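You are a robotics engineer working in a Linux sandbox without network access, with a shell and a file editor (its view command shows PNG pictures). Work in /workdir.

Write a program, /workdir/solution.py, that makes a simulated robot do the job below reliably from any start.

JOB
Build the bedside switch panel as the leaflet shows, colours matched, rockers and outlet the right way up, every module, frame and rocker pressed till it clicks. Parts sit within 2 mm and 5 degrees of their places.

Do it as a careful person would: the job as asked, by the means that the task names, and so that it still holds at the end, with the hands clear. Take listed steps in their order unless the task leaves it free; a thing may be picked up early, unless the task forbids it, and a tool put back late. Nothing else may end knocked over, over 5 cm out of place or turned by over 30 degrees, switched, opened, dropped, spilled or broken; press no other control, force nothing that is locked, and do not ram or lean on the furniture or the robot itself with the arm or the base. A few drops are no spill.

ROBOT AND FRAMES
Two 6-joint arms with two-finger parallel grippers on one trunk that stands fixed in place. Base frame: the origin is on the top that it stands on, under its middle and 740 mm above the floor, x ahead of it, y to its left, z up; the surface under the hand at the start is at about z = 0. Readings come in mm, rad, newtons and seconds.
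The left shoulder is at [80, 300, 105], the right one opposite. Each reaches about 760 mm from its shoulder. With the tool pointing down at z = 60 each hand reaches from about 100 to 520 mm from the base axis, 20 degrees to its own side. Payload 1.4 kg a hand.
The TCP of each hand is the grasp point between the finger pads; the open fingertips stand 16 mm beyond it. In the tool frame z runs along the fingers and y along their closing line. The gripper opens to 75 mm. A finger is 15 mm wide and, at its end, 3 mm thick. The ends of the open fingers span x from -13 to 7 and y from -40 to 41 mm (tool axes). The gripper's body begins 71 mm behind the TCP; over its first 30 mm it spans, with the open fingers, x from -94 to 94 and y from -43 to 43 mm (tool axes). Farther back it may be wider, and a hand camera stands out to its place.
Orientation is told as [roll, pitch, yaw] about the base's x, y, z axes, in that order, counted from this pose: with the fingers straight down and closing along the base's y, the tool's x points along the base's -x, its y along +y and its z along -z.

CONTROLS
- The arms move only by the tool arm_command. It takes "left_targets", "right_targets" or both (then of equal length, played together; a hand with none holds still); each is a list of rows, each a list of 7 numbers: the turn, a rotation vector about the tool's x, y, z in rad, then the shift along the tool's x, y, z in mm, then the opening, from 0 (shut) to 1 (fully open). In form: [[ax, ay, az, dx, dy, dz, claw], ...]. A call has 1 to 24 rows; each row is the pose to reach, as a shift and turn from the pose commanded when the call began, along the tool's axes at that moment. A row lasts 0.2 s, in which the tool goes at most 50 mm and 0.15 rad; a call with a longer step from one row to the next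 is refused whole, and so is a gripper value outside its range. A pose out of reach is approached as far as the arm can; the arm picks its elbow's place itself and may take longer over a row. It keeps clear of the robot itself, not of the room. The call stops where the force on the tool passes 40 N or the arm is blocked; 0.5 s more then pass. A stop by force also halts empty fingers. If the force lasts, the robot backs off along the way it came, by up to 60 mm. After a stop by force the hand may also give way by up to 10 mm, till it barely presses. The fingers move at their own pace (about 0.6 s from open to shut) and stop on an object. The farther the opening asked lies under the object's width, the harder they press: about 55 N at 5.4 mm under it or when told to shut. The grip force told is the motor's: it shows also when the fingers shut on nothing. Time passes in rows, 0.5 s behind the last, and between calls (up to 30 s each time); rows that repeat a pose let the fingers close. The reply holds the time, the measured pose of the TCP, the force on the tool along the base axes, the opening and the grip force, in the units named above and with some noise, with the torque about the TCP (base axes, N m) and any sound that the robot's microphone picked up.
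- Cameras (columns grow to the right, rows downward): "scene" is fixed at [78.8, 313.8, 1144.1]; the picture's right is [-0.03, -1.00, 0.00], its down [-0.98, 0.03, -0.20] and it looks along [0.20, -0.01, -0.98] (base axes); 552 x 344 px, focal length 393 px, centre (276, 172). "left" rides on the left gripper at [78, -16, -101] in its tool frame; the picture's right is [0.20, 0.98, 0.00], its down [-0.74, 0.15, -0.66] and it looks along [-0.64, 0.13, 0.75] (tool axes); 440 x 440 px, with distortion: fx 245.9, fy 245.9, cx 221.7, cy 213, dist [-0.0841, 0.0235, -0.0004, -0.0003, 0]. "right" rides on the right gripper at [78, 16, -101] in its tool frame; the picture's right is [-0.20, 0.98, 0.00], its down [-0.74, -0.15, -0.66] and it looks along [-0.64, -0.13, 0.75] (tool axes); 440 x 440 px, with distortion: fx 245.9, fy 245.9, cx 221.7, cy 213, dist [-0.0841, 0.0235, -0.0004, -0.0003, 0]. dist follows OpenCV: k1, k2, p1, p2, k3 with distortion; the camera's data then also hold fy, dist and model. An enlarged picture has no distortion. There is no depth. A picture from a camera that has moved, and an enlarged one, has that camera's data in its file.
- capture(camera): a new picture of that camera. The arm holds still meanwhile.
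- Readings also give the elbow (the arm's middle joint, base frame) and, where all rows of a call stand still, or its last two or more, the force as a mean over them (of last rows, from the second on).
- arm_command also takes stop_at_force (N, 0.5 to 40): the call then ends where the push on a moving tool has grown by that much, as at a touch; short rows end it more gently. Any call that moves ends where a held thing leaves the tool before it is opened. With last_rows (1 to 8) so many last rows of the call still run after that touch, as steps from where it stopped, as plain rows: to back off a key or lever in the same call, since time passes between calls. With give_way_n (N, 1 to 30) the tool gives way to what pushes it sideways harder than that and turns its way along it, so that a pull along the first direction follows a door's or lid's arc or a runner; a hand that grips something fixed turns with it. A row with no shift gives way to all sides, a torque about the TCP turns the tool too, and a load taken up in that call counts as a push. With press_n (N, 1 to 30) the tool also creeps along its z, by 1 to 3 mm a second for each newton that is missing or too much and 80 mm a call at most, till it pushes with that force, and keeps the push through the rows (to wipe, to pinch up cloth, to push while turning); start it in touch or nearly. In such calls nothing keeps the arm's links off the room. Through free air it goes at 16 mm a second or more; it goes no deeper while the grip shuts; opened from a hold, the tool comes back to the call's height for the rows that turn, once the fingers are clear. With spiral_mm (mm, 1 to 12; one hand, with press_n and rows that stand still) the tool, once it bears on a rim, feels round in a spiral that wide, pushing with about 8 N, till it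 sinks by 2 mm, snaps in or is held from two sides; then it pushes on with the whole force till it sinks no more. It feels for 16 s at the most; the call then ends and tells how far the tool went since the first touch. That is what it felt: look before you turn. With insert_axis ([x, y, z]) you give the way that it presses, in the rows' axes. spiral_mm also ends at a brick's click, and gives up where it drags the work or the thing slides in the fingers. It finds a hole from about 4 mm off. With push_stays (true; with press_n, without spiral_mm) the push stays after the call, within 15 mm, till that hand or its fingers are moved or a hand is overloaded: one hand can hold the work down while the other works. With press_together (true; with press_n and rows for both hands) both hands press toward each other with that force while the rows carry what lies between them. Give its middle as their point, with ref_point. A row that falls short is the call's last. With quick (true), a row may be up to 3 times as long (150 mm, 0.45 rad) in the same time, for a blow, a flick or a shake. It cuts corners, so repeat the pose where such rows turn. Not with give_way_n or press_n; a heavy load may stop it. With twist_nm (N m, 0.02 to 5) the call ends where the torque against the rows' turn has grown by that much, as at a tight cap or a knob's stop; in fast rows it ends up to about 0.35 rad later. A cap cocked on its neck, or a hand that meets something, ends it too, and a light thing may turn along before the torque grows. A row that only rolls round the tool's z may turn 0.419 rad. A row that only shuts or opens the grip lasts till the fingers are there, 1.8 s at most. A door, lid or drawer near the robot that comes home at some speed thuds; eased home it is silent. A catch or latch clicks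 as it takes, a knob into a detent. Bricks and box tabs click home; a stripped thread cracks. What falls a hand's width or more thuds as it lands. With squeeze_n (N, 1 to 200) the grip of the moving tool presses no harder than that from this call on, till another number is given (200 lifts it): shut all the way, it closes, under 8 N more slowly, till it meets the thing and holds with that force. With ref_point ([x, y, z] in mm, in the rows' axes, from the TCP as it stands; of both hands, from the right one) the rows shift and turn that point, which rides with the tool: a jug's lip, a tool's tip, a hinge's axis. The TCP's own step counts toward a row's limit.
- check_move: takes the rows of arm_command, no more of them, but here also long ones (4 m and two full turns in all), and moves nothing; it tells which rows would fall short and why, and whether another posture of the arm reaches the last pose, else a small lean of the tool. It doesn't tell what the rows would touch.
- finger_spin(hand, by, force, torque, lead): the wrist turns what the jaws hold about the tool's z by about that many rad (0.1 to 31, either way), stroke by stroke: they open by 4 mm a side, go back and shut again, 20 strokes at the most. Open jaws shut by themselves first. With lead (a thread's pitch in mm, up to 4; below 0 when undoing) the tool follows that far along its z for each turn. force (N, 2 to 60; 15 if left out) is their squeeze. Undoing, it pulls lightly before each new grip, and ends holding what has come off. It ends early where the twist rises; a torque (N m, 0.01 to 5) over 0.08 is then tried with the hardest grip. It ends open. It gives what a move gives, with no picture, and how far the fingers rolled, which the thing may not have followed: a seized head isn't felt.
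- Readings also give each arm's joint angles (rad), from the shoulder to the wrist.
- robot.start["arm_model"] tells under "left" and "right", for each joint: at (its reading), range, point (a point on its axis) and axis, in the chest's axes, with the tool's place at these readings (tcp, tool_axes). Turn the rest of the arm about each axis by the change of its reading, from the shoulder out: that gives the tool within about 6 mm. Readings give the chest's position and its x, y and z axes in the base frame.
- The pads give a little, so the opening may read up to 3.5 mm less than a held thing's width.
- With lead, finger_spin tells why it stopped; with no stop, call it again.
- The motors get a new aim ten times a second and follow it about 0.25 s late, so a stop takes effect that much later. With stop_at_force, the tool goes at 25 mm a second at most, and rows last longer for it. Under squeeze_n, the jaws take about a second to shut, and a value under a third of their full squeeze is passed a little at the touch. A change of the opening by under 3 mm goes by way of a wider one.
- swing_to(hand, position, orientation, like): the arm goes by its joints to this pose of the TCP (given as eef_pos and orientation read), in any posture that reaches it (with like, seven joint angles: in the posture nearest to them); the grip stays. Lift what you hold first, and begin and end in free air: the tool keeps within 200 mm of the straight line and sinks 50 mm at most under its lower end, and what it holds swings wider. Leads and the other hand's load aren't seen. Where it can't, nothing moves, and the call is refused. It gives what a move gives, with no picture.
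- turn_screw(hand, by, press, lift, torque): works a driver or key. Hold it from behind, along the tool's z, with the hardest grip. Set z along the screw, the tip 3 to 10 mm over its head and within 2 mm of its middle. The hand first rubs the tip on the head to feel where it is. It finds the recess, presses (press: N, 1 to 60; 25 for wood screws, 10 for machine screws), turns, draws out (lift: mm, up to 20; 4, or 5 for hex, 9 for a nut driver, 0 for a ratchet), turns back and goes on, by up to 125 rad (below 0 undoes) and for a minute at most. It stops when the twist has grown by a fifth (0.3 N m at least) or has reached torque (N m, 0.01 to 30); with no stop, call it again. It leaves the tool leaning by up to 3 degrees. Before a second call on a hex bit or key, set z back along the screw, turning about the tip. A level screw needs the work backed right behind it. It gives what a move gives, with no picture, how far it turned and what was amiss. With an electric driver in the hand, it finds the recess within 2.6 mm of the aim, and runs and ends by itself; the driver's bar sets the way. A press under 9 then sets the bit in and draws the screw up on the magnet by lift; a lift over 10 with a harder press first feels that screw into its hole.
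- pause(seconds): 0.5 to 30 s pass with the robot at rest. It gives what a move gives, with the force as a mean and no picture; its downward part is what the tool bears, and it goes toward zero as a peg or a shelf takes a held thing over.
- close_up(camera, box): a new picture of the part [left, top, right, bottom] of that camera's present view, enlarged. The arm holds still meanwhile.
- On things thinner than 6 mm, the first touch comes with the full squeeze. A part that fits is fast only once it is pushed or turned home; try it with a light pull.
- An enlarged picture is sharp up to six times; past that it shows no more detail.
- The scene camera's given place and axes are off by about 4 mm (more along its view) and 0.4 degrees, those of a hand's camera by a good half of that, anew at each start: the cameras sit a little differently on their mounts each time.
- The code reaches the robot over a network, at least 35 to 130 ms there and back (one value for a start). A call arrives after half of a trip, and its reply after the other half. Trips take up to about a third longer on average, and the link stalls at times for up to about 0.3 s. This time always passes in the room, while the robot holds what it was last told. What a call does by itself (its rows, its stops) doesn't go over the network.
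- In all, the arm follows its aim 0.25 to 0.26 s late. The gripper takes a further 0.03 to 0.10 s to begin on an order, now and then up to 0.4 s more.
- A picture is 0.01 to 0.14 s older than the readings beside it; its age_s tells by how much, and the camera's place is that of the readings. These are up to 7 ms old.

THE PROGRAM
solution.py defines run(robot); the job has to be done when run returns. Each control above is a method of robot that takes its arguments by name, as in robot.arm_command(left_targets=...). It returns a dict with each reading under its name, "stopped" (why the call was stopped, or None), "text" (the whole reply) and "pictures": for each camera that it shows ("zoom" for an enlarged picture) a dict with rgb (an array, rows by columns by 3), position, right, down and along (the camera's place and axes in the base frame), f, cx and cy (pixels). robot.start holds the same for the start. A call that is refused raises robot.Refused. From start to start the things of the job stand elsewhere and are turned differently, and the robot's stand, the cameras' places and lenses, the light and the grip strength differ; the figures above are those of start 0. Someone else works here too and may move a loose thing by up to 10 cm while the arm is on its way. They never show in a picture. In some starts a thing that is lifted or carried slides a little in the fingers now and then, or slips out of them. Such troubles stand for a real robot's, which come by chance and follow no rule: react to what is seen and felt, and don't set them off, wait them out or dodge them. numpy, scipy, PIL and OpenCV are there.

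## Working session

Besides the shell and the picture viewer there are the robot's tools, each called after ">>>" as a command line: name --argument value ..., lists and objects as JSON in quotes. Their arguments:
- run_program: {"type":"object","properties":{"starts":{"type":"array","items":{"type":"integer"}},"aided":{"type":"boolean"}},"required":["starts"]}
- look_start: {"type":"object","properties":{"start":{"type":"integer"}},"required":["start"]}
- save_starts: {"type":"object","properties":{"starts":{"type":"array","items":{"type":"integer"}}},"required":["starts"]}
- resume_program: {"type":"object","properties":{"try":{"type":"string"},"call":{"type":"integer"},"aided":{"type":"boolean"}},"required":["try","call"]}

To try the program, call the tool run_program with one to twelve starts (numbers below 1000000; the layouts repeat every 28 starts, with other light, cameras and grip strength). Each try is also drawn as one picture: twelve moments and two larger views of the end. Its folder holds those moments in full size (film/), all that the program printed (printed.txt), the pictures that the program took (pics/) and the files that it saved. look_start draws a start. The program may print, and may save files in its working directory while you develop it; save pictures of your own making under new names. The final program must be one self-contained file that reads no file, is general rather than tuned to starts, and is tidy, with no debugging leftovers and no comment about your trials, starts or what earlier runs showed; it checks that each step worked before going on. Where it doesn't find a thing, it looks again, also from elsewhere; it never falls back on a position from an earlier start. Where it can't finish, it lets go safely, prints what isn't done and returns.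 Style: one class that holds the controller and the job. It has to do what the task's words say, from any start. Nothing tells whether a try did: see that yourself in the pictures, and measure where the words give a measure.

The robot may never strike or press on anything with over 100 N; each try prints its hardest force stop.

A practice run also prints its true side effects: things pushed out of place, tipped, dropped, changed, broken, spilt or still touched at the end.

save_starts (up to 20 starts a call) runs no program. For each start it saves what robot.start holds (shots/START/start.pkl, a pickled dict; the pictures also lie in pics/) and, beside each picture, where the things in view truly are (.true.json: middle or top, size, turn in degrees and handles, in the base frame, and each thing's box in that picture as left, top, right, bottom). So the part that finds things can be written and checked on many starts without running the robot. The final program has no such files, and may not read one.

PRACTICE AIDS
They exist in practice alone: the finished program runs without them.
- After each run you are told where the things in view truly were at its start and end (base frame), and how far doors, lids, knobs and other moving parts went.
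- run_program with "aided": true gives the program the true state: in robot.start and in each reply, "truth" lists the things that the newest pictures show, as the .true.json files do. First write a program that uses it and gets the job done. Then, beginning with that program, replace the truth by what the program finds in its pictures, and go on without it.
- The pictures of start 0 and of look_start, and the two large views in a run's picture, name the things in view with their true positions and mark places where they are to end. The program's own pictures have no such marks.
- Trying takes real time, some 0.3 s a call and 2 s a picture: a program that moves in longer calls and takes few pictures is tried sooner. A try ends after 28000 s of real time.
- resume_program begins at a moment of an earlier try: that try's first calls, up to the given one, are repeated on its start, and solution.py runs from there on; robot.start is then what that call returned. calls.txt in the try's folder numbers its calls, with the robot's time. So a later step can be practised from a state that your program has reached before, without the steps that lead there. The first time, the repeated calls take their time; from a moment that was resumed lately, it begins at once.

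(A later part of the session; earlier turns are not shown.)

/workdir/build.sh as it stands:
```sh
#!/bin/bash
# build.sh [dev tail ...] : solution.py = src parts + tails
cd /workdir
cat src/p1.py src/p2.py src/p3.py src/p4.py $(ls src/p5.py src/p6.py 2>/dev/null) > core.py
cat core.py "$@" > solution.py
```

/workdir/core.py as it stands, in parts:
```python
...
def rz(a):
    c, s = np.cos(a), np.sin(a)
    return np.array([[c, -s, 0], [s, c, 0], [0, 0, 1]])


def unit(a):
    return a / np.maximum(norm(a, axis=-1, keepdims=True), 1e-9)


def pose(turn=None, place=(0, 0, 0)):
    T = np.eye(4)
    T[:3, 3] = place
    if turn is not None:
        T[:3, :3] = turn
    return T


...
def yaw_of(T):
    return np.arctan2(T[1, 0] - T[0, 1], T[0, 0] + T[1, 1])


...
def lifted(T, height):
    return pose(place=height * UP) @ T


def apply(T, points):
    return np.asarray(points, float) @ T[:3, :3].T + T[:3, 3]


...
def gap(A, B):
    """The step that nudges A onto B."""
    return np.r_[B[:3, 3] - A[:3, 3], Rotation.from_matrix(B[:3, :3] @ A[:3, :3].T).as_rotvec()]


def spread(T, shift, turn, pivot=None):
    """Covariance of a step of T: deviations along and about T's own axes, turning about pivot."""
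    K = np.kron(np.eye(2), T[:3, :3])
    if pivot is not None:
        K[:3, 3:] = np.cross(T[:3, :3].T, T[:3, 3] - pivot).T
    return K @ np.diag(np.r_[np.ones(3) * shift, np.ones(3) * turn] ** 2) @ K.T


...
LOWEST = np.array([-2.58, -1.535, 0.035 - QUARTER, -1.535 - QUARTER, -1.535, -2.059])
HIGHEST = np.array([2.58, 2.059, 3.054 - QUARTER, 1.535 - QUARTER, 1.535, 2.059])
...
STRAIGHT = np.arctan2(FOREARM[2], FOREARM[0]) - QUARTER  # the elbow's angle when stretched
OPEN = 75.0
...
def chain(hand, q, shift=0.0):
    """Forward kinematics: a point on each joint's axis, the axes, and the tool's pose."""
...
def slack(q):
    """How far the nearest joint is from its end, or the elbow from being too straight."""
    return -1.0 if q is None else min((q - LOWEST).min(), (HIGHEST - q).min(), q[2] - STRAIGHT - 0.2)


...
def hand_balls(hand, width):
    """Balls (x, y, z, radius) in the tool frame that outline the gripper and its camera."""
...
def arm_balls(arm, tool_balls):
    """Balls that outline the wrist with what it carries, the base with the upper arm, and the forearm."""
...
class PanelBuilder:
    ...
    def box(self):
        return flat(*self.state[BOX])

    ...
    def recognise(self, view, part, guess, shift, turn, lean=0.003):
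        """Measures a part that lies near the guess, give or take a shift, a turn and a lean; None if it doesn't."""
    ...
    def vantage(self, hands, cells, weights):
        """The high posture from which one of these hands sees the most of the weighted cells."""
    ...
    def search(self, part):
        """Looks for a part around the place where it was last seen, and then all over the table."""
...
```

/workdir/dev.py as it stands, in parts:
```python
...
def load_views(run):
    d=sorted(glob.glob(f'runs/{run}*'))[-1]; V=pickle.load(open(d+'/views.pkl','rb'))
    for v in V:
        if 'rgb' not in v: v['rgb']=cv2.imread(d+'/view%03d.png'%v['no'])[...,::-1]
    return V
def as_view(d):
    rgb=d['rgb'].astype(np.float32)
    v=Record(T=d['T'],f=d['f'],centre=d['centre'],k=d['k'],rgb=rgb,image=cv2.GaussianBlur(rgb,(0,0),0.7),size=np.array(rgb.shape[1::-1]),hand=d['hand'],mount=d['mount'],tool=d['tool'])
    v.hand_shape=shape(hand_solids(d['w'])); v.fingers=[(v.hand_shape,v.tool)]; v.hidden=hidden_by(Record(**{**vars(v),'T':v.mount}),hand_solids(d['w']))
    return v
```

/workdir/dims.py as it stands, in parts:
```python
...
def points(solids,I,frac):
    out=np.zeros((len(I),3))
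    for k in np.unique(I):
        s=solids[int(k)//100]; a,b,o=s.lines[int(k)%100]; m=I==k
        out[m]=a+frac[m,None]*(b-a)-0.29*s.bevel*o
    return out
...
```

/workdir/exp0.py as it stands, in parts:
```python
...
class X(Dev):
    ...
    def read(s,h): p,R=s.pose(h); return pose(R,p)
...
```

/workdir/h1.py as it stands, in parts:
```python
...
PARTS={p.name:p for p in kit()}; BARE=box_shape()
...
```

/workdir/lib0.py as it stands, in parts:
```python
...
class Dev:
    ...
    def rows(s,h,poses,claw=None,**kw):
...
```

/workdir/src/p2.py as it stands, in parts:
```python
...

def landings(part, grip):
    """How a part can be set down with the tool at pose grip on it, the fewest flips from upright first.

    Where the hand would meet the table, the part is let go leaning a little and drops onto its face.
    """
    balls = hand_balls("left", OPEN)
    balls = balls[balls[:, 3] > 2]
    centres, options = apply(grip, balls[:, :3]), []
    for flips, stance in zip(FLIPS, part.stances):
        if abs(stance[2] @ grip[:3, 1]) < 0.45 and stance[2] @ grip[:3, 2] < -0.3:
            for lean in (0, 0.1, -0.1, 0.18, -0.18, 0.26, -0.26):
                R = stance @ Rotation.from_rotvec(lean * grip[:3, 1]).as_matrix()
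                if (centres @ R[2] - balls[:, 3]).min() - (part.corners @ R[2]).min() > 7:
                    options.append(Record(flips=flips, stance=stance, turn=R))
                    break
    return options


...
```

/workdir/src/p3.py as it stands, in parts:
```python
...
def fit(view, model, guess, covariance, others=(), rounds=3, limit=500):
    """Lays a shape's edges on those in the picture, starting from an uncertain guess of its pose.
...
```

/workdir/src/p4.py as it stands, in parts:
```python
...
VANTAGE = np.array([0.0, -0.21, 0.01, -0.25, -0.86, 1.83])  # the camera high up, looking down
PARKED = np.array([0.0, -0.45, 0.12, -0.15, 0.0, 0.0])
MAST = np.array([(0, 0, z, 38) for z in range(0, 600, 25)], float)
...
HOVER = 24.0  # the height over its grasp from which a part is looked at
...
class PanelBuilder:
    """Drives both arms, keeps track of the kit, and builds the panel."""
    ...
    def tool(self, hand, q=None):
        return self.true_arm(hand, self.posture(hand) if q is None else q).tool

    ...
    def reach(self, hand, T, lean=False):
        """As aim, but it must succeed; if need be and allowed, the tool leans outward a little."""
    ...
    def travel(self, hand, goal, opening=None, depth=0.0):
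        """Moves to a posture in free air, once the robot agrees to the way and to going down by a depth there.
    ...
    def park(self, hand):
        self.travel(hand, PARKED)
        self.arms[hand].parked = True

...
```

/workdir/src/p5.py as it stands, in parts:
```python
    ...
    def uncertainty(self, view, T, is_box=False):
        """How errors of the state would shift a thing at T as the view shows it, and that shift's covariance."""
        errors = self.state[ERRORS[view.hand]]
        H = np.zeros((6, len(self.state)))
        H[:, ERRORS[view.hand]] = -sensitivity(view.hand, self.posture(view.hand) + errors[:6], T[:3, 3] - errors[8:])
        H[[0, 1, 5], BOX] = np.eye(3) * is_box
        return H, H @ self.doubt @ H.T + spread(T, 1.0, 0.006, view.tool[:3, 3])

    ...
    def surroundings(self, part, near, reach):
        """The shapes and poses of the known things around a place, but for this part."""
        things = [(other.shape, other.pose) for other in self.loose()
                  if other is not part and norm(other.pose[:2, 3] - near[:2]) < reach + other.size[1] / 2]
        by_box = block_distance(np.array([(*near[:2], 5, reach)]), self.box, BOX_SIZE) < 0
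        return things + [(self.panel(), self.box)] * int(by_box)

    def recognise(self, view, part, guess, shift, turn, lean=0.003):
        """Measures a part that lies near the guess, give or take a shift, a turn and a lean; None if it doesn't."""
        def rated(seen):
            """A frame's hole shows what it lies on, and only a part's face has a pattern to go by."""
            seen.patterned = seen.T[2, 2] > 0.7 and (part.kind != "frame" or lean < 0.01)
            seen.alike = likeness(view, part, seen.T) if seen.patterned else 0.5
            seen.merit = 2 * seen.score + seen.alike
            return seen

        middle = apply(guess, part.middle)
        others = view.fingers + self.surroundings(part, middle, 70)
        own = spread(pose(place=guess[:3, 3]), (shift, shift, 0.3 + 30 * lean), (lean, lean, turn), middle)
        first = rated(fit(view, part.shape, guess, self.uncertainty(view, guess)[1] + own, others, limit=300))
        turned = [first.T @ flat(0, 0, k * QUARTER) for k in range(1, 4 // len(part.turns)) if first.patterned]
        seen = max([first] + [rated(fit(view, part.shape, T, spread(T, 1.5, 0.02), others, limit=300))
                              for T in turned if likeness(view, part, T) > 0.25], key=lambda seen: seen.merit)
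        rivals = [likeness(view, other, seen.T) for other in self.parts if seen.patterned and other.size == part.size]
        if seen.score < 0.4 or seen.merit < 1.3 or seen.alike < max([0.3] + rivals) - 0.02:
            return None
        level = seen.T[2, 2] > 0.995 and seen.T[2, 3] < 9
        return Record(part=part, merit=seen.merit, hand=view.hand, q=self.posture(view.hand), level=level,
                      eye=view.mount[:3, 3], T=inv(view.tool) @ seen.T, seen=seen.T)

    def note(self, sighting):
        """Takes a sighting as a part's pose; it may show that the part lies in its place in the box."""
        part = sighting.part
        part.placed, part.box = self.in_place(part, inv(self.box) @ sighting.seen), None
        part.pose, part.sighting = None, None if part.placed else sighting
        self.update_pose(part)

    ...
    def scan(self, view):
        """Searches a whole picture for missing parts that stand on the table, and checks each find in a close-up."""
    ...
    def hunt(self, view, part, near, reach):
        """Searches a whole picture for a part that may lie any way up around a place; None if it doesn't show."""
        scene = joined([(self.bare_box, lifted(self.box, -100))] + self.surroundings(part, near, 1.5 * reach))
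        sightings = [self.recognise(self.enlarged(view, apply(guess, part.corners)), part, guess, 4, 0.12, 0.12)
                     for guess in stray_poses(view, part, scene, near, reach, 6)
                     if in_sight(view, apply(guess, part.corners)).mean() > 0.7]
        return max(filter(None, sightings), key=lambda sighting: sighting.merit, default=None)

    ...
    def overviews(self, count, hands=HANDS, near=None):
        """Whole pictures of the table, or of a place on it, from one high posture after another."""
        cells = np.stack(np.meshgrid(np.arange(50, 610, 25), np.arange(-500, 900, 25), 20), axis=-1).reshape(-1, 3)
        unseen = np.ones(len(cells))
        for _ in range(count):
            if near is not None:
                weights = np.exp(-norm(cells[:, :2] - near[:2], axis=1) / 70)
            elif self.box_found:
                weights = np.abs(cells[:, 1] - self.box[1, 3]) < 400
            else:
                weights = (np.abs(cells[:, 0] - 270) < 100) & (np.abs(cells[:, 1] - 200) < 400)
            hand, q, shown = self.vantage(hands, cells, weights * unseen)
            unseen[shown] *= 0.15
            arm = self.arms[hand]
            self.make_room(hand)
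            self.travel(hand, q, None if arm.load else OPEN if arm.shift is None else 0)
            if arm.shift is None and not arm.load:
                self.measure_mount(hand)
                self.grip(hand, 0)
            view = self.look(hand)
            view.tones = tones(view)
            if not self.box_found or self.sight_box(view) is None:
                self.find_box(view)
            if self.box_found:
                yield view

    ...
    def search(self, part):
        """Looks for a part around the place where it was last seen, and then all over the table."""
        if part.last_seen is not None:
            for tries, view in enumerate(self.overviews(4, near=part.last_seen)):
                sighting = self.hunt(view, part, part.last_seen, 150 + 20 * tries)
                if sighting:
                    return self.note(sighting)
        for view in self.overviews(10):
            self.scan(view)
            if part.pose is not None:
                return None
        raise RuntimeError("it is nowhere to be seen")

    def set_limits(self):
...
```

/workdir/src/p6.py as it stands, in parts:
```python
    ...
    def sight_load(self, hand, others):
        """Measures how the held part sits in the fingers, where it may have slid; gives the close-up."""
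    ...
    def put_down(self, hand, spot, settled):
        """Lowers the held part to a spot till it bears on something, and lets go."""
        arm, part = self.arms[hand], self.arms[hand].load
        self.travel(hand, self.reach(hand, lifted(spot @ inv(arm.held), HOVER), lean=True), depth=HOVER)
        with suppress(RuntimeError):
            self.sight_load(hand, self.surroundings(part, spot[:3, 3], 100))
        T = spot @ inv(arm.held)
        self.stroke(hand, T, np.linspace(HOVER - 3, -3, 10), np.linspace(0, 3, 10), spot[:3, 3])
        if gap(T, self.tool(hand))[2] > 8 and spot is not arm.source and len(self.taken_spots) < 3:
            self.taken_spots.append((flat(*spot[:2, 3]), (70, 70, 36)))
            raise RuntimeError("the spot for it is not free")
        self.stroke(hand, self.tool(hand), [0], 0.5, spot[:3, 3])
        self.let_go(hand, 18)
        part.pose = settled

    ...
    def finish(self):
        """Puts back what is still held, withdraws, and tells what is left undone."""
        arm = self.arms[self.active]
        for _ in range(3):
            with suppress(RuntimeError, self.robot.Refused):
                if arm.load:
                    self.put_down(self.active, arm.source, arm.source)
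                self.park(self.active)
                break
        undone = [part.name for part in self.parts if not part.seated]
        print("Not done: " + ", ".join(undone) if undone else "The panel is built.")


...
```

View /workdir/v/o1.png

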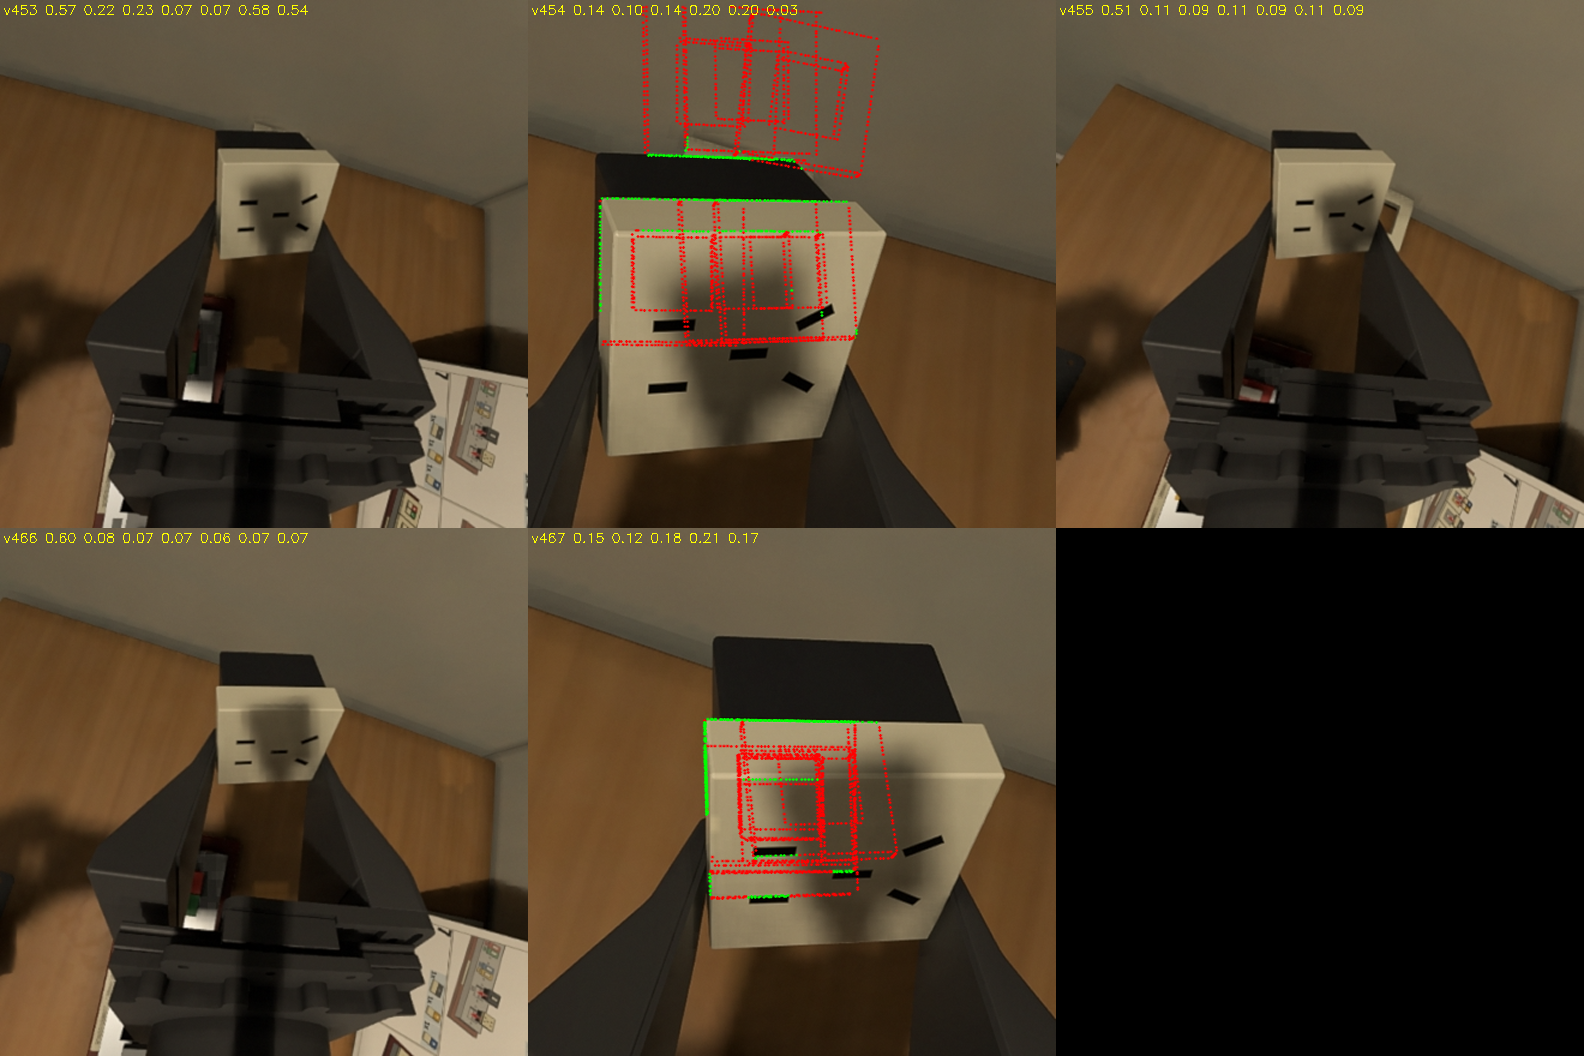

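```bash
cd /workdir && python3 - <<'E'
def sub(p,old,new):
    s=open(p).read(); assert s.count(old)==1,(p,old,s.count(old)); open(p,'w').write(s.replace(old,new))
sub('src/p4.py','''        arm = self.arms[hand]
        start = inv(chain(hand, arm.command).tool)
        steps = [gap(np.eye(4), start @ chain(hand, q).tool) for q in path]
        return {f"{hand}_targets": [np.r_[step[3:], step[:3], arm.opening / OPEN].tolist() for step in steps]}
''','''        arm, turn, rows = self.arms[hand], np.zeros(3), []
        for q in path:
            shift, short = np.split(gap(pose(), inv(chain(hand, arm.command).tool) @ chain(hand, q).tool), 2)
            turn = min(short, short - 2 * np.pi * unit(short), key=lambda option: norm(option - turn))
            rows.append(np.r_[turn, shift, arm.opening / OPEN].tolist())
        return {f"{hand}_targets": rows}
''')
sub('src/p6.py','''        self.travel(hand, self.reach(hand, lifted(spot @ inv(arm.held), HOVER), lean=True), depth=HOVER)
        with suppress(RuntimeError):
            self.sight_load(hand, self.surroundings(part, spot[:3, 3], 100))
        T = spot @ inv(arm.held)
''','''        T = spot @ inv(arm.held)
        self.travel(hand, self.reach(hand, lifted(T, HOVER), lean=True), depth=HOVER)
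''')
sub('src/p2.py','''def landings(part, grip):''','''def levelled(part, T):
    """The pose nearest to T in which a part lies flat on one of its faces."""
    stance = max(part.stances, key=lambda stance: stance[2] @ T[2, :3])
    R = rz(yaw_of(T[:3, :3] @ stance.T)) @ stance
    return pose(R, apply(T, part.middle) - R @ part.middle)


def landings(part, grip):''')
sub('src/p5.py','''        middle = apply(guess, part.middle)
        others = view.fingers + self.surroundings(part, middle, 70)
        own = spread(pose(place=guess[:3, 3]), (shift, shift, 0.3 + 30 * lean), (lean, lean, turn), middle)
        first = rated(fit(view, part.shape, guess, self.uncertainty(view, guess)[1] + own, others, limit=300))
''','''        def fitted(T, tilt):
            own = spread(pose(place=T[:3, 3]), (shift, shift, 0.3 + 30 * lean), (tilt, tilt, turn), apply(T, part.middle))
            return rated(fit(view, part.shape, T, self.uncertainty(view, T)[1] + own, others, limit=300))

        others = view.fingers + self.surroundings(part, apply(guess, part.middle), 70)
        first = fitted(guess, lean)
        if lean > 0.01:
            lying = fitted(levelled(part, first.T), 0.05 if part.kind == "module" else 0.01)
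            first = lying if lying.merit > first.merit - 0.15 else first
''')
sub('src/p5.py','''        if part.last_seen is not None:
            for tries, view in enumerate(self.overviews(4, near=part.last_seen)):
                sighting = self.hunt(view, part, part.last_seen, 150 + 20 * tries)
                if sighting:
                    return self.note(sighting)
        for view in self.overviews(10):
            self.scan(view)
            if part.pose is not None:
                return None
        raise RuntimeError("it is nowhere to be seen")
''','''        for near, count in ((part.last_seen, 0 if part.last_seen is None else 4), (None, 10)):
            for tries, view in enumerate(self.overviews(count, near=near)):
                self.scan(view)
                if part.pose is None and near is not None:
                    sighting = self.hunt(view, part, near, 150 + 30 * tries)
                    if sighting:
                        self.note(sighting)
                if part.pose is not None or part.placed:
                    return
        raise RuntimeError("it is nowhere to be seen")
''')
E
./build.sh; python3 - <<'E'
from dev import *
for P in ([0,-0.45,0.12,-0.15,0,0],[0,-0.45,-0.7,-0.1,0,0],[0,-0.7,-0.3,-0.1,0,0],[0,-0.8,0.0,-0.1,0,0],[0,-0.6,-0.5,-0.05,0,0],[0,-0.6,-0.9,-0.05,0,0]):
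    a=chain('left',np.array(P)); w,u,f=arm_balls(a,hand_balls('left',75))
    print(P,'tcp',a.tool[:3,3],'z',a.tool[:3,2],'elbow',a.points[2],'wrist',a.points[4],'lowest',(w[:,2]-w[:,3]).min().round(),'slack',round(slack(np.array(P)),2))
print(LOWEST,HIGHEST,STRAIGHT)
E
grep -h -A1 "meet the other" runs/025*/dev.txt | cut -c1-420 | head -12
```

```text
[0, -0.45, 0.12, -0.15, 0, 0] tcp [249.44 300.   245.41] z [ 0.46  0.   -0.89] elbow [-34.83 300.   342.72] wrist [211.68 300.   413.23] lowest 228.0 slack 0.11
[0, -0.45, -0.7, -0.1, 0, 0] tcp [224.65 300.   473.33] z [ 0.95  0.   -0.32] elbow [-34.83 300.   342.72] wrist [ 80.71 300.   567.52] lowest 403.0 slack 0.06
[0, -0.7, -0.3, -0.1, 0, 0] tcp [186.01 300.   397.28] z [ 0.89  0.   -0.45] elbow [-90.07 300.   306.92] wrist [ 57.76 300.   511.93] lowest 347.0 slack 0.06
[0, -0.8, 0.0, -0.1, 0, 0] tcp [179.15 300.   322.65] z [ 0.78  0.   -0.62] elbow [-109.38  300.    288.93] wrist [ 76.24 300.   460.49] lowest 300.0 slack 0.06
[0, -0.6, -0.5, -0.05, 0, 0] tcp [189.96 300.   430.13] z [ 0.91  0.   -0.41] elbow [-69.07 300.   322.89] wrist [ 56.14 300.   538.22] lowest 373.0 slack 0.01
[0, -0.6, -0.9, -0.05, 0, 0] tcp [127.75 300.   522.53] z [ 1.    0.   -0.02] elbow [-69.07 300.   322.89] wrist [-37.6  300.   569.98] lowest 417.0 slack 0.01
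[-2.58 -1.53 -1.54 -3.11 -1.53 -2.06] [ 2.58  2.06  1.48 -0.04  1.53  2.06] -1.3306253189347235
 458  1131     ! check_move {'left hand would fall short': 'row 3, 4 (row 3: the arm would meet the other arm; short by 23.0 mm and 0.052 rad; another posture of the arm reaches the last pose)'}
 459  1131     ! check_move {'left hand would fall short': 'row 3, 4 (row 3: the arm would meet the other arm; short by 23.0 mm and 0.052 rad; another posture of the arm reaches the last pose)'}
 460  1131     ! check_move {'left hand would fall short': 'row 3, 4 (row 3: the arm would meet the other arm; short by 23.0 mm and 0.052 rad; another posture of the arm reaches the last pose)'}
 461  1131     ! check_move {'left hand would fall short': 'row 3, 4 (row 3: the arm would meet the other arm; short by 23.0 mm and 0.052 rad; another posture of the arm reaches the last pose)'}
 462  1134     ! arm_command {'left hand out of reach, approached as far as the arm can': 'row 2 (row 2: the arm would meet the other arm; short by 8.0 mm and 0.017 rad)'}
 462  1134     raised RuntimeError('left arm: left hand out of reach, approached as far as the arm can')
--
 464  1134     ! check_move {'left hand would fall short': 'row 1, 2 (row 1: the arm would meet the other arm; short by 21.0 mm and 0.035 rad; another posture of the arm reaches the last pose)'}
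 465  1134     ! check_move {'left hand would fall short': 'row 1, 2 (row 1: the arm would meet the other arm; short by 21.0 mm and 0.035 rad; another posture of the arm reaches the last pose)'}
 466  1134     ! check_move {'left hand would fall short': 'row 1, 2 (row 1: the arm would meet the other arm; short by 21.0 mm and 0.035 rad; another posture of the arm reaches the last pose)'}
 467  1134     ! check_move {'left hand would fall short': 'row 1, 2 (row 1: the arm would meet the other arm; short by 21.0 mm and 0.035 rad; another posture of the arm reaches the last pose)'}
 467  1134     resync left
```

```bash
cd /workdir && python3 - <<'E'
def sub(p,old,new):
    s=open(p).read(); assert s.count(old)==1,(p,old,s.count(old)); open(p,'w').write(s.replace(old,new))
sub('src/p4.py','PARKED = np.array([0.0, -0.45, 0.12, -0.15, 0.0, 0.0])','PARKED = np.array([0.0, -0.45, -0.7, -0.12, 0.0, 0.0])  # the hand drawn up out of the other\'s way')
sub('src/p6.py','''                self.park(self.active)
                break
''','''                self.travel(self.active, self.vantage([self.active], self.box[None, :3, 3], 1)[1], 0)
                break
''')
E
cat t4.py | head -60; cat > h2.py <<'E'
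"""offline: hunt-like recognise on logged close views of tumbled parts: error of centre and tilt"""
from dev import *
import re, multiprocessing as mp, h1
def mk(d):
    B=PanelBuilder.__new__(PanelBuilder); B.parts=list(h1.PARTS.values()); B.bare_box=h1.BARE; B.state=d['state']; B.doubt=d['doubt']
    for p in B.parts: p.seated=p.name in d['seated']; p.pose=None
    B.posture=lambda h:d['q']; return B
def cases(run):
    out=[]
    for f in sorted(glob.glob(f'runs/{run}*/dev.txt')):
        L=open(f).read().split('\n'); V=None; name=None
        for i,l in enumerate(L):
            m=re.search(r' take (.*)',l)
            if not m or 'frame' in m[1]: continue
            n=next((re.search(r'look v(\d+)',x) for x in L[i:i+14] if 'look v' in x),None)
            if not n: continue
            V=V or load_views(f[5:-8]); d=V[int(n[1])]; t=d['truth'].get(m[1])
            if t and t['tilt']>3 and d['fits'] and d['f']>300 and d['fits'][0]['n']<5000: out.append((f[5:-8],d,m[1],t))
    return out
def one(c):
    run,d,name,t=c; B=mk(d); p=h1.PARTS[name]; g=d['fits'][0]['guess']; s=B.recognise(as_view(d),p,g,5,.12,.1)
    tl=lambda T:np.degrees(np.arccos(np.clip(T[2,2],-1,1)))
    if s is None: return run,d['no'],name,t['tilt'],None
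    return run,d['no'],name,t['tilt'],'guess %.0f old %.0f new %.0f'%(tl(g),tl(d['fits'][0]['T']),tl(s.seen)),'merit %.2f'%s.merit,(apply(s.seen,p.middle)-t['centre']).round(),abs(tl(d['fits'][0]['T'])-t['tilt']),abs(tl(s.seen)-t['tilt'])
if __name__=='__main__':
    cs=[c for r in sys.argv[1:] for c in cases(r)]
    with mp.Pool(2) as P: R=P.map(one,cs)
    for r in R:
        if r[-1] is None or max(r[-2:])>7: print(*r[:7])
    E=np.array([r[-2:] for r in R if r[-1] is not None]); print(len(R),'tilt err old/new',E.mean(0),np.median(E,0))
E
export OMP_NUM_THREADS=1; ./build.sh; python3 h2.py 025
```

```text
"""planner study on true layouts"""
from dev import *
def true_clear(b,h,q,balls,y0):
    w,l,f=arm_balls(b.true_arm(h,q),balls); x,y,z,r=np.r_[w,l[-1:]].T
    wall=(y0+460-y-r).min()
    dy=np.maximum(np.maximum(y0-205-y,y-y0-235),0); dx=(535+.44*z-x)*.915
    leaf=(np.where(z>295+r,999,np.where(dy>0,np.hypot(dy,np.maximum(dx,0)),dx))-r).min()
    bot=block_distance(np.c_[x,y,z,r],flat(345,y0-495),(200,50,130))
    return np.array([wall,leaf,bot])
class Sim:
    def __init__(S,s):
        L=layout(s); b=S.b=PanelBuilder(Record(start=pickle.load(open(f'shots/{s}/start.pkl','rb'))))
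        b.state[BOX]=*L['box'][:2,3],yaw_of(L['box']); b.box_found=True; S.y0=min((0,50,100,300,400),key=lambda y:abs(y-L['box'][1,3]))
        S.rng=np.random.default_rng(s+int(os.environ.get('SEED',0))); b.state[:22]+=.8*S.rng.multivariate_normal(np.zeros(22),b.doubt[:22,:22])
        for p in b.parts: p.pose=L.get(p.name)
        b.set_limits(); S.worst=np.full(3,999.); S.Q={h:PARKED for h in HANDS}; b.posture=lambda h:S.Q[h]; S.w=75; b.width=lambda h:S.w
    def go(S,h,T,balls):
        b=S.b; S.Q[HANDS[h=='left']]=PARKED; b.active=h; q=b.reach(h,T,True); u,o=b.route(h,S.Q[h],q,balls); path=[S.Q[h]]+u+o; S.Q[h]=q
        for u,v in zip(path,path[1:]):
            for m in np.linspace(u,v,5): S.worst=np.minimum(S.worst,true_clear(b,h,m,balls,S.y0))
    def do(S,p):
        b=S.b; txt=p.name[:2]+p.kind[0]+':'
        try:
          for k in range(6):
            w=b.best_way(b.ways(p),p.pose,b.blocks(p))
            if w is None: txt+='NOGRASP'; break
            p.tried.append(w); h=w.hand; a=b.arms[h]; G=p.pose@w.grip; B=hand_balls(h,w.opening); S.go(h,lifted(G,HOVER),B); S.worst=np.minimum(S.worst,true_clear(b,h,b.aim(h,G),B,S.y0))
            a.load,a.held,S.w=p,inv(w.grasp.T),w.grasp.width; p.pose=None; sk=norm(gap(w.grip,w.grasp.T)[3:])
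            txt+=h[0].upper()+('%d'%round(lean_of(G)*10) if lean_of(G)>.05 else '')+('s%d'%round(sk*10) if sk>.01 else '')+('(%.0f)'%w.effort if w.effort>11 else '')
            ways=b.ways(p); e,goal=b.seating(h,p,w.grasp.T,S.w,b.obstacles(h,True)); balls=b.outline(h)
            if e<min(way.detour-way.toll for way in ways)+1 and not(sk>.01 and S.w>22):
                S.go(h,lifted(b.box@goal@inv(a.held),p.entry+16),balls); a.load=None; p.seated=True; break
            T,p_=b.free_spot(h,ways); S.go(h,lifted(T@inv(a.held),HOVER),balls); p.pose=p_; a.load=None; txt+='>'
        except RuntimeError as e: txt+=' ERR '+str(e); b.arms['left'].load=b.arms['right'].load=None
        return txt
if __name__=='__main__':
  for s in [int(a) for a in sys.argv[1:]] or range(28):
    t=time.time(); S=Sim(s); out=[S.do(p) for p in S.b.parts if p.pose is not None]
    print(s,S.y0,' '.join(o for o in out if '>' in o or '(' in o or len(o)>8),'| clear',S.worst.round(),'%.0fs'%(time.time()-t),flush=True)
025_start42 95 yellow module 86 guess 83 old 78 new 78 merit 1.64 [-2.  1. -5.]
025_start42 168 red rocker 180 guess 147 old 148 new 179 merit 1.48 [ 0. -1. -2.]
025_start42 171 red rocker 180 None
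025_start42 206 green rocker 90 guess 90 old 103 new 102 merit 1.64 [-0.  1. -4.]
025_start42 208 green rocker 90 None
025_start42 211 green rocker 90 guess 90 old 81 new 81 merit 1.35 [ 2.  2. -1.]
025_start42 212 green rocker 90 guess 81 old 71 new 71 merit 1.47 [ 2. -0.  1.]
025_start43 44 blue module 86 guess 86 old 74 new 87 merit 1.66 [0. 5. 1.]
025_start43 52 blue module 85 guess 85 old 74 new 86 merit 1.68 [-1.  4.  1.]
025_start43 144 green rocker 180 guess 103 old 107 new 107 merit 1.36 [-1.  4. -1.]
025_start43 145 green rocker 180 None
025_start43 148 green rocker 180 guess 158 old 172 new 179 merit 1.32 [1. 3. 4.]
025_start43 159 green rocker 90 guess 90 old 101 new 90 merit 1.41 [ 0.  3. -5.]
025_start48 100 blue rocker 180 guess 149 old 155 new 180 merit 1.59 [ 6. -5.  2.]
025_start48 101 blue rocker 180 None
025_start48 122 blue rocker 180 None
025_start49 118 blue rocker 180 None
025_start49 121 blue rocker 180 guess 175 old 171 new 180 merit 1.33 [ 1. -4. -2.]
025_start49 122 blue rocker 180 None
025_start49 131 blue rocker 90 guess 90 old 101 new 90 merit 1.66 [1. 2. 1.]
58 tilt err old/new [5.86 3.29] [1.9  0.86]
```

```bash
cd /workdir && cat > a.py <<'E'
from dev import *
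import h1,h2,core
ims=[]
for run,i,name in [('025_start48',100,'blue rocker'),('025_start49',118,'blue rocker'),('025_start49',121,'blue rocker'),('025_start49',122,'blue rocker'),('025_start43',145,'green rocker'),('025_start43',148,'green rocker'),('025_start42',171,'red rocker'),('025_start42',208,'green rocker')]:
    d=load_views(run)[i]; F=[]; f0=fit
    def spy(*a,**k):
        r=f0(*a,**k); F.append(r); return r
    core.fit=spy; B=h2.mk(d); v=as_view(d); s=B.recognise(v,h1.PARTS[name],d['fits'][0]['guess'],5,.12,.1); core.fit=f0
    r=F[1]; P=np.array(r.pixels); c=(P.min(0)+P.max(0))/2; h=(P.max(0)-P.min(0)).max()/2+25; k=390/(2*h)
    M=np.array([[k,0,195-k*c[0]],[0,k,195-k*c[1]]]); im=cv2.warpAffine(d['rgb'][...,::-1],M,(390,390),flags=cv2.INTER_CUBIC); im=np.clip(im*(220/np.percentile(im,99)),0,255).astype(np.uint8)
    for p,g in zip(P,r.found): cv2.circle(im,tuple(int(x) for x in (M@np.r_[p,1])*4),4,(0,255,0) if g>.3 else (0,0,255),-1,cv2.LINE_AA,2)
    cv2.putText(im,'%s %d '%(run[-2:],i)+' '.join('%.2f'%f.score for f in F),(3,14),0,.5,(0,255,255),1); ims.append(im)
cv2.imwrite('v/o.png',np.vstack([np.hstack(ims[:4]),np.hstack(ims[4:])]))
E
export OMP_NUM_THREADS=1; python3 a.py
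```

```text
(no output)
```

View /workdir/v/o.png

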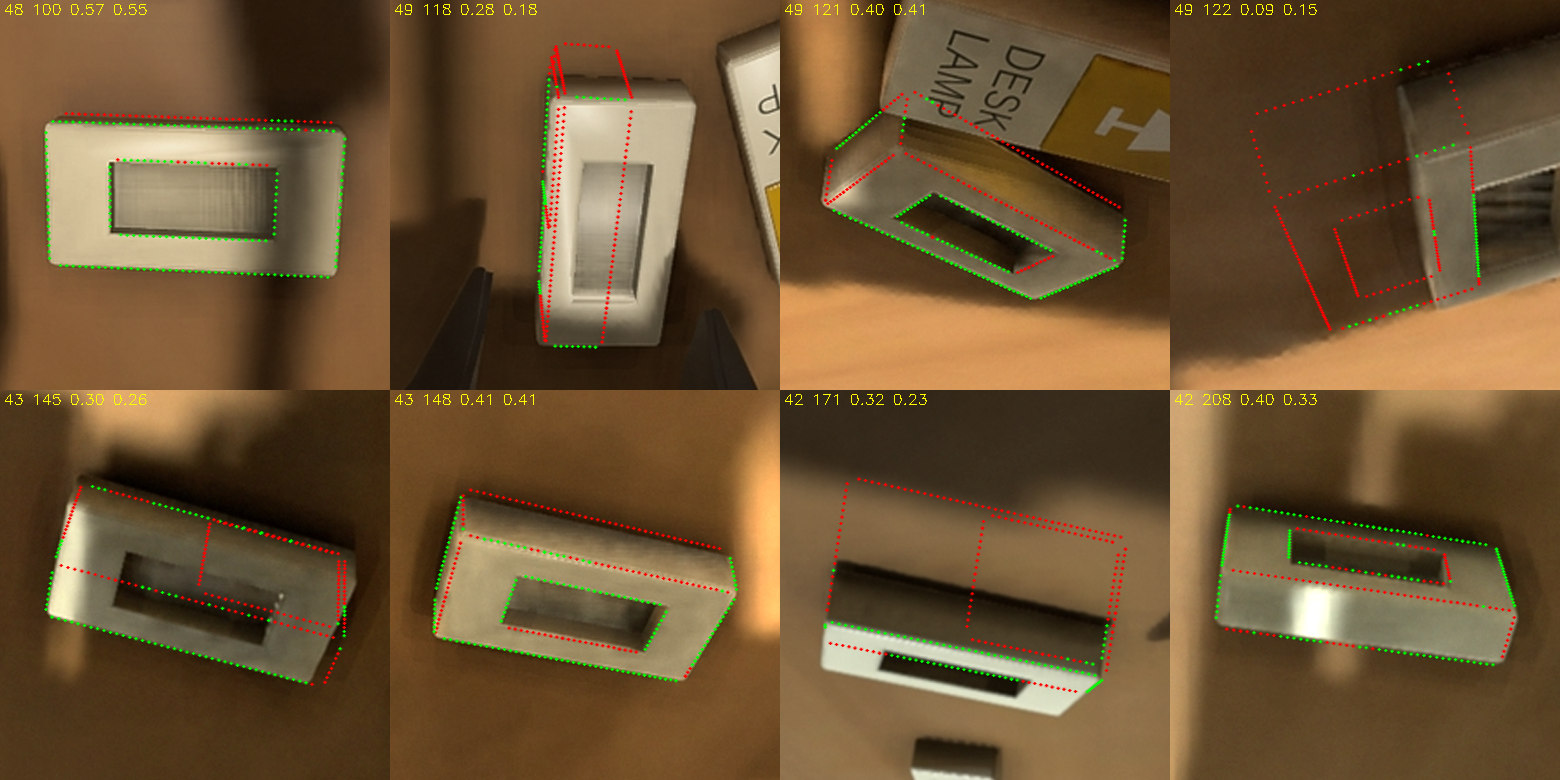

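```bash
cd /workdir && python3 - <<'E'
def sub(p,old,new):
    s=open(p).read(); assert s.count(old)==1,(p,old,s.count(old)); open(p,'w').write(s.replace(old,new))
sub('src/p5.py','if seen.patterned else 0.5','if seen.patterned else 0.56')
sub('src/p5.py','if seen.score < 0.4 or seen.merit','if seen.score < 0.37 or seen.merit')
E
export OMP_NUM_THREADS=1; ./build.sh; (timeout 500 python3 t4.py 0 2 4 6 8 10 12 > /tmp/a.txt & timeout 500 python3 t4.py 13 19 20 22 26 27 > /tmp/b.txt; wait); cat /tmp/a.txt /tmp/b.txt | cut -c1-220; ./build.sh tail.py; cp -r src old/src_026
```

```text
0 300 grm:L7>L blr:L4>L grr:R4>L | clear [27. 20. 90.] 23s
2 300 grm:L7(17)>L rer:R2>L | clear [ 58.  19. 104.] 25s
4 300 grm:L2>L blr:R>L grr:L7s2(13)>L | clear [39. 29. 67.] 26s
6 100 oum:L>L rer:R2>L grr:L>L blr:R>L | clear [43. 24. 72.] 26s
8 0 yem:L4>L grr:R4>L blr:R4>R | clear [17. 39. 47.] 25s
10 100 yem:L2>L rer:R4>L blr:R2>L | clear [38. 34. 83.] 23s
12 100 yem:L7>L rer:R>L blr:R>L yer:R>L | clear [24. 26. 74.] 22s
13 100 yem:L4>L rer:R>L blr:L>L grr:R7s3(30)>L | clear [24. -1. 59.] 31s
19 0 blm:L7>L oum:L>R rer:R4>L blr:R>L yer:R>L grr:R6s5>R | clear [23. 36. 95.] 30s
20 100 blm:L6(30) yem:L>L rer:R>L | clear [ 69. -29.  50.] 26s
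22 0 grm:L7(20)>L yem:L6s2(11)>L oum:L2>R blr:R4>L yer:R>L | clear [ 8. 10. 74.] 33s
26 100 grm:L9s2(17)>L yem:L>L oum:L4>L rer:R>L blr:R4s5>L grr:R2>R | clear [ 26. -21.  90.] 37s
27 0 grm:L6>L yem:L2>L oum:L>R rer:R>L grr:R4>L | clear [57.  6. 70.] 23s
```

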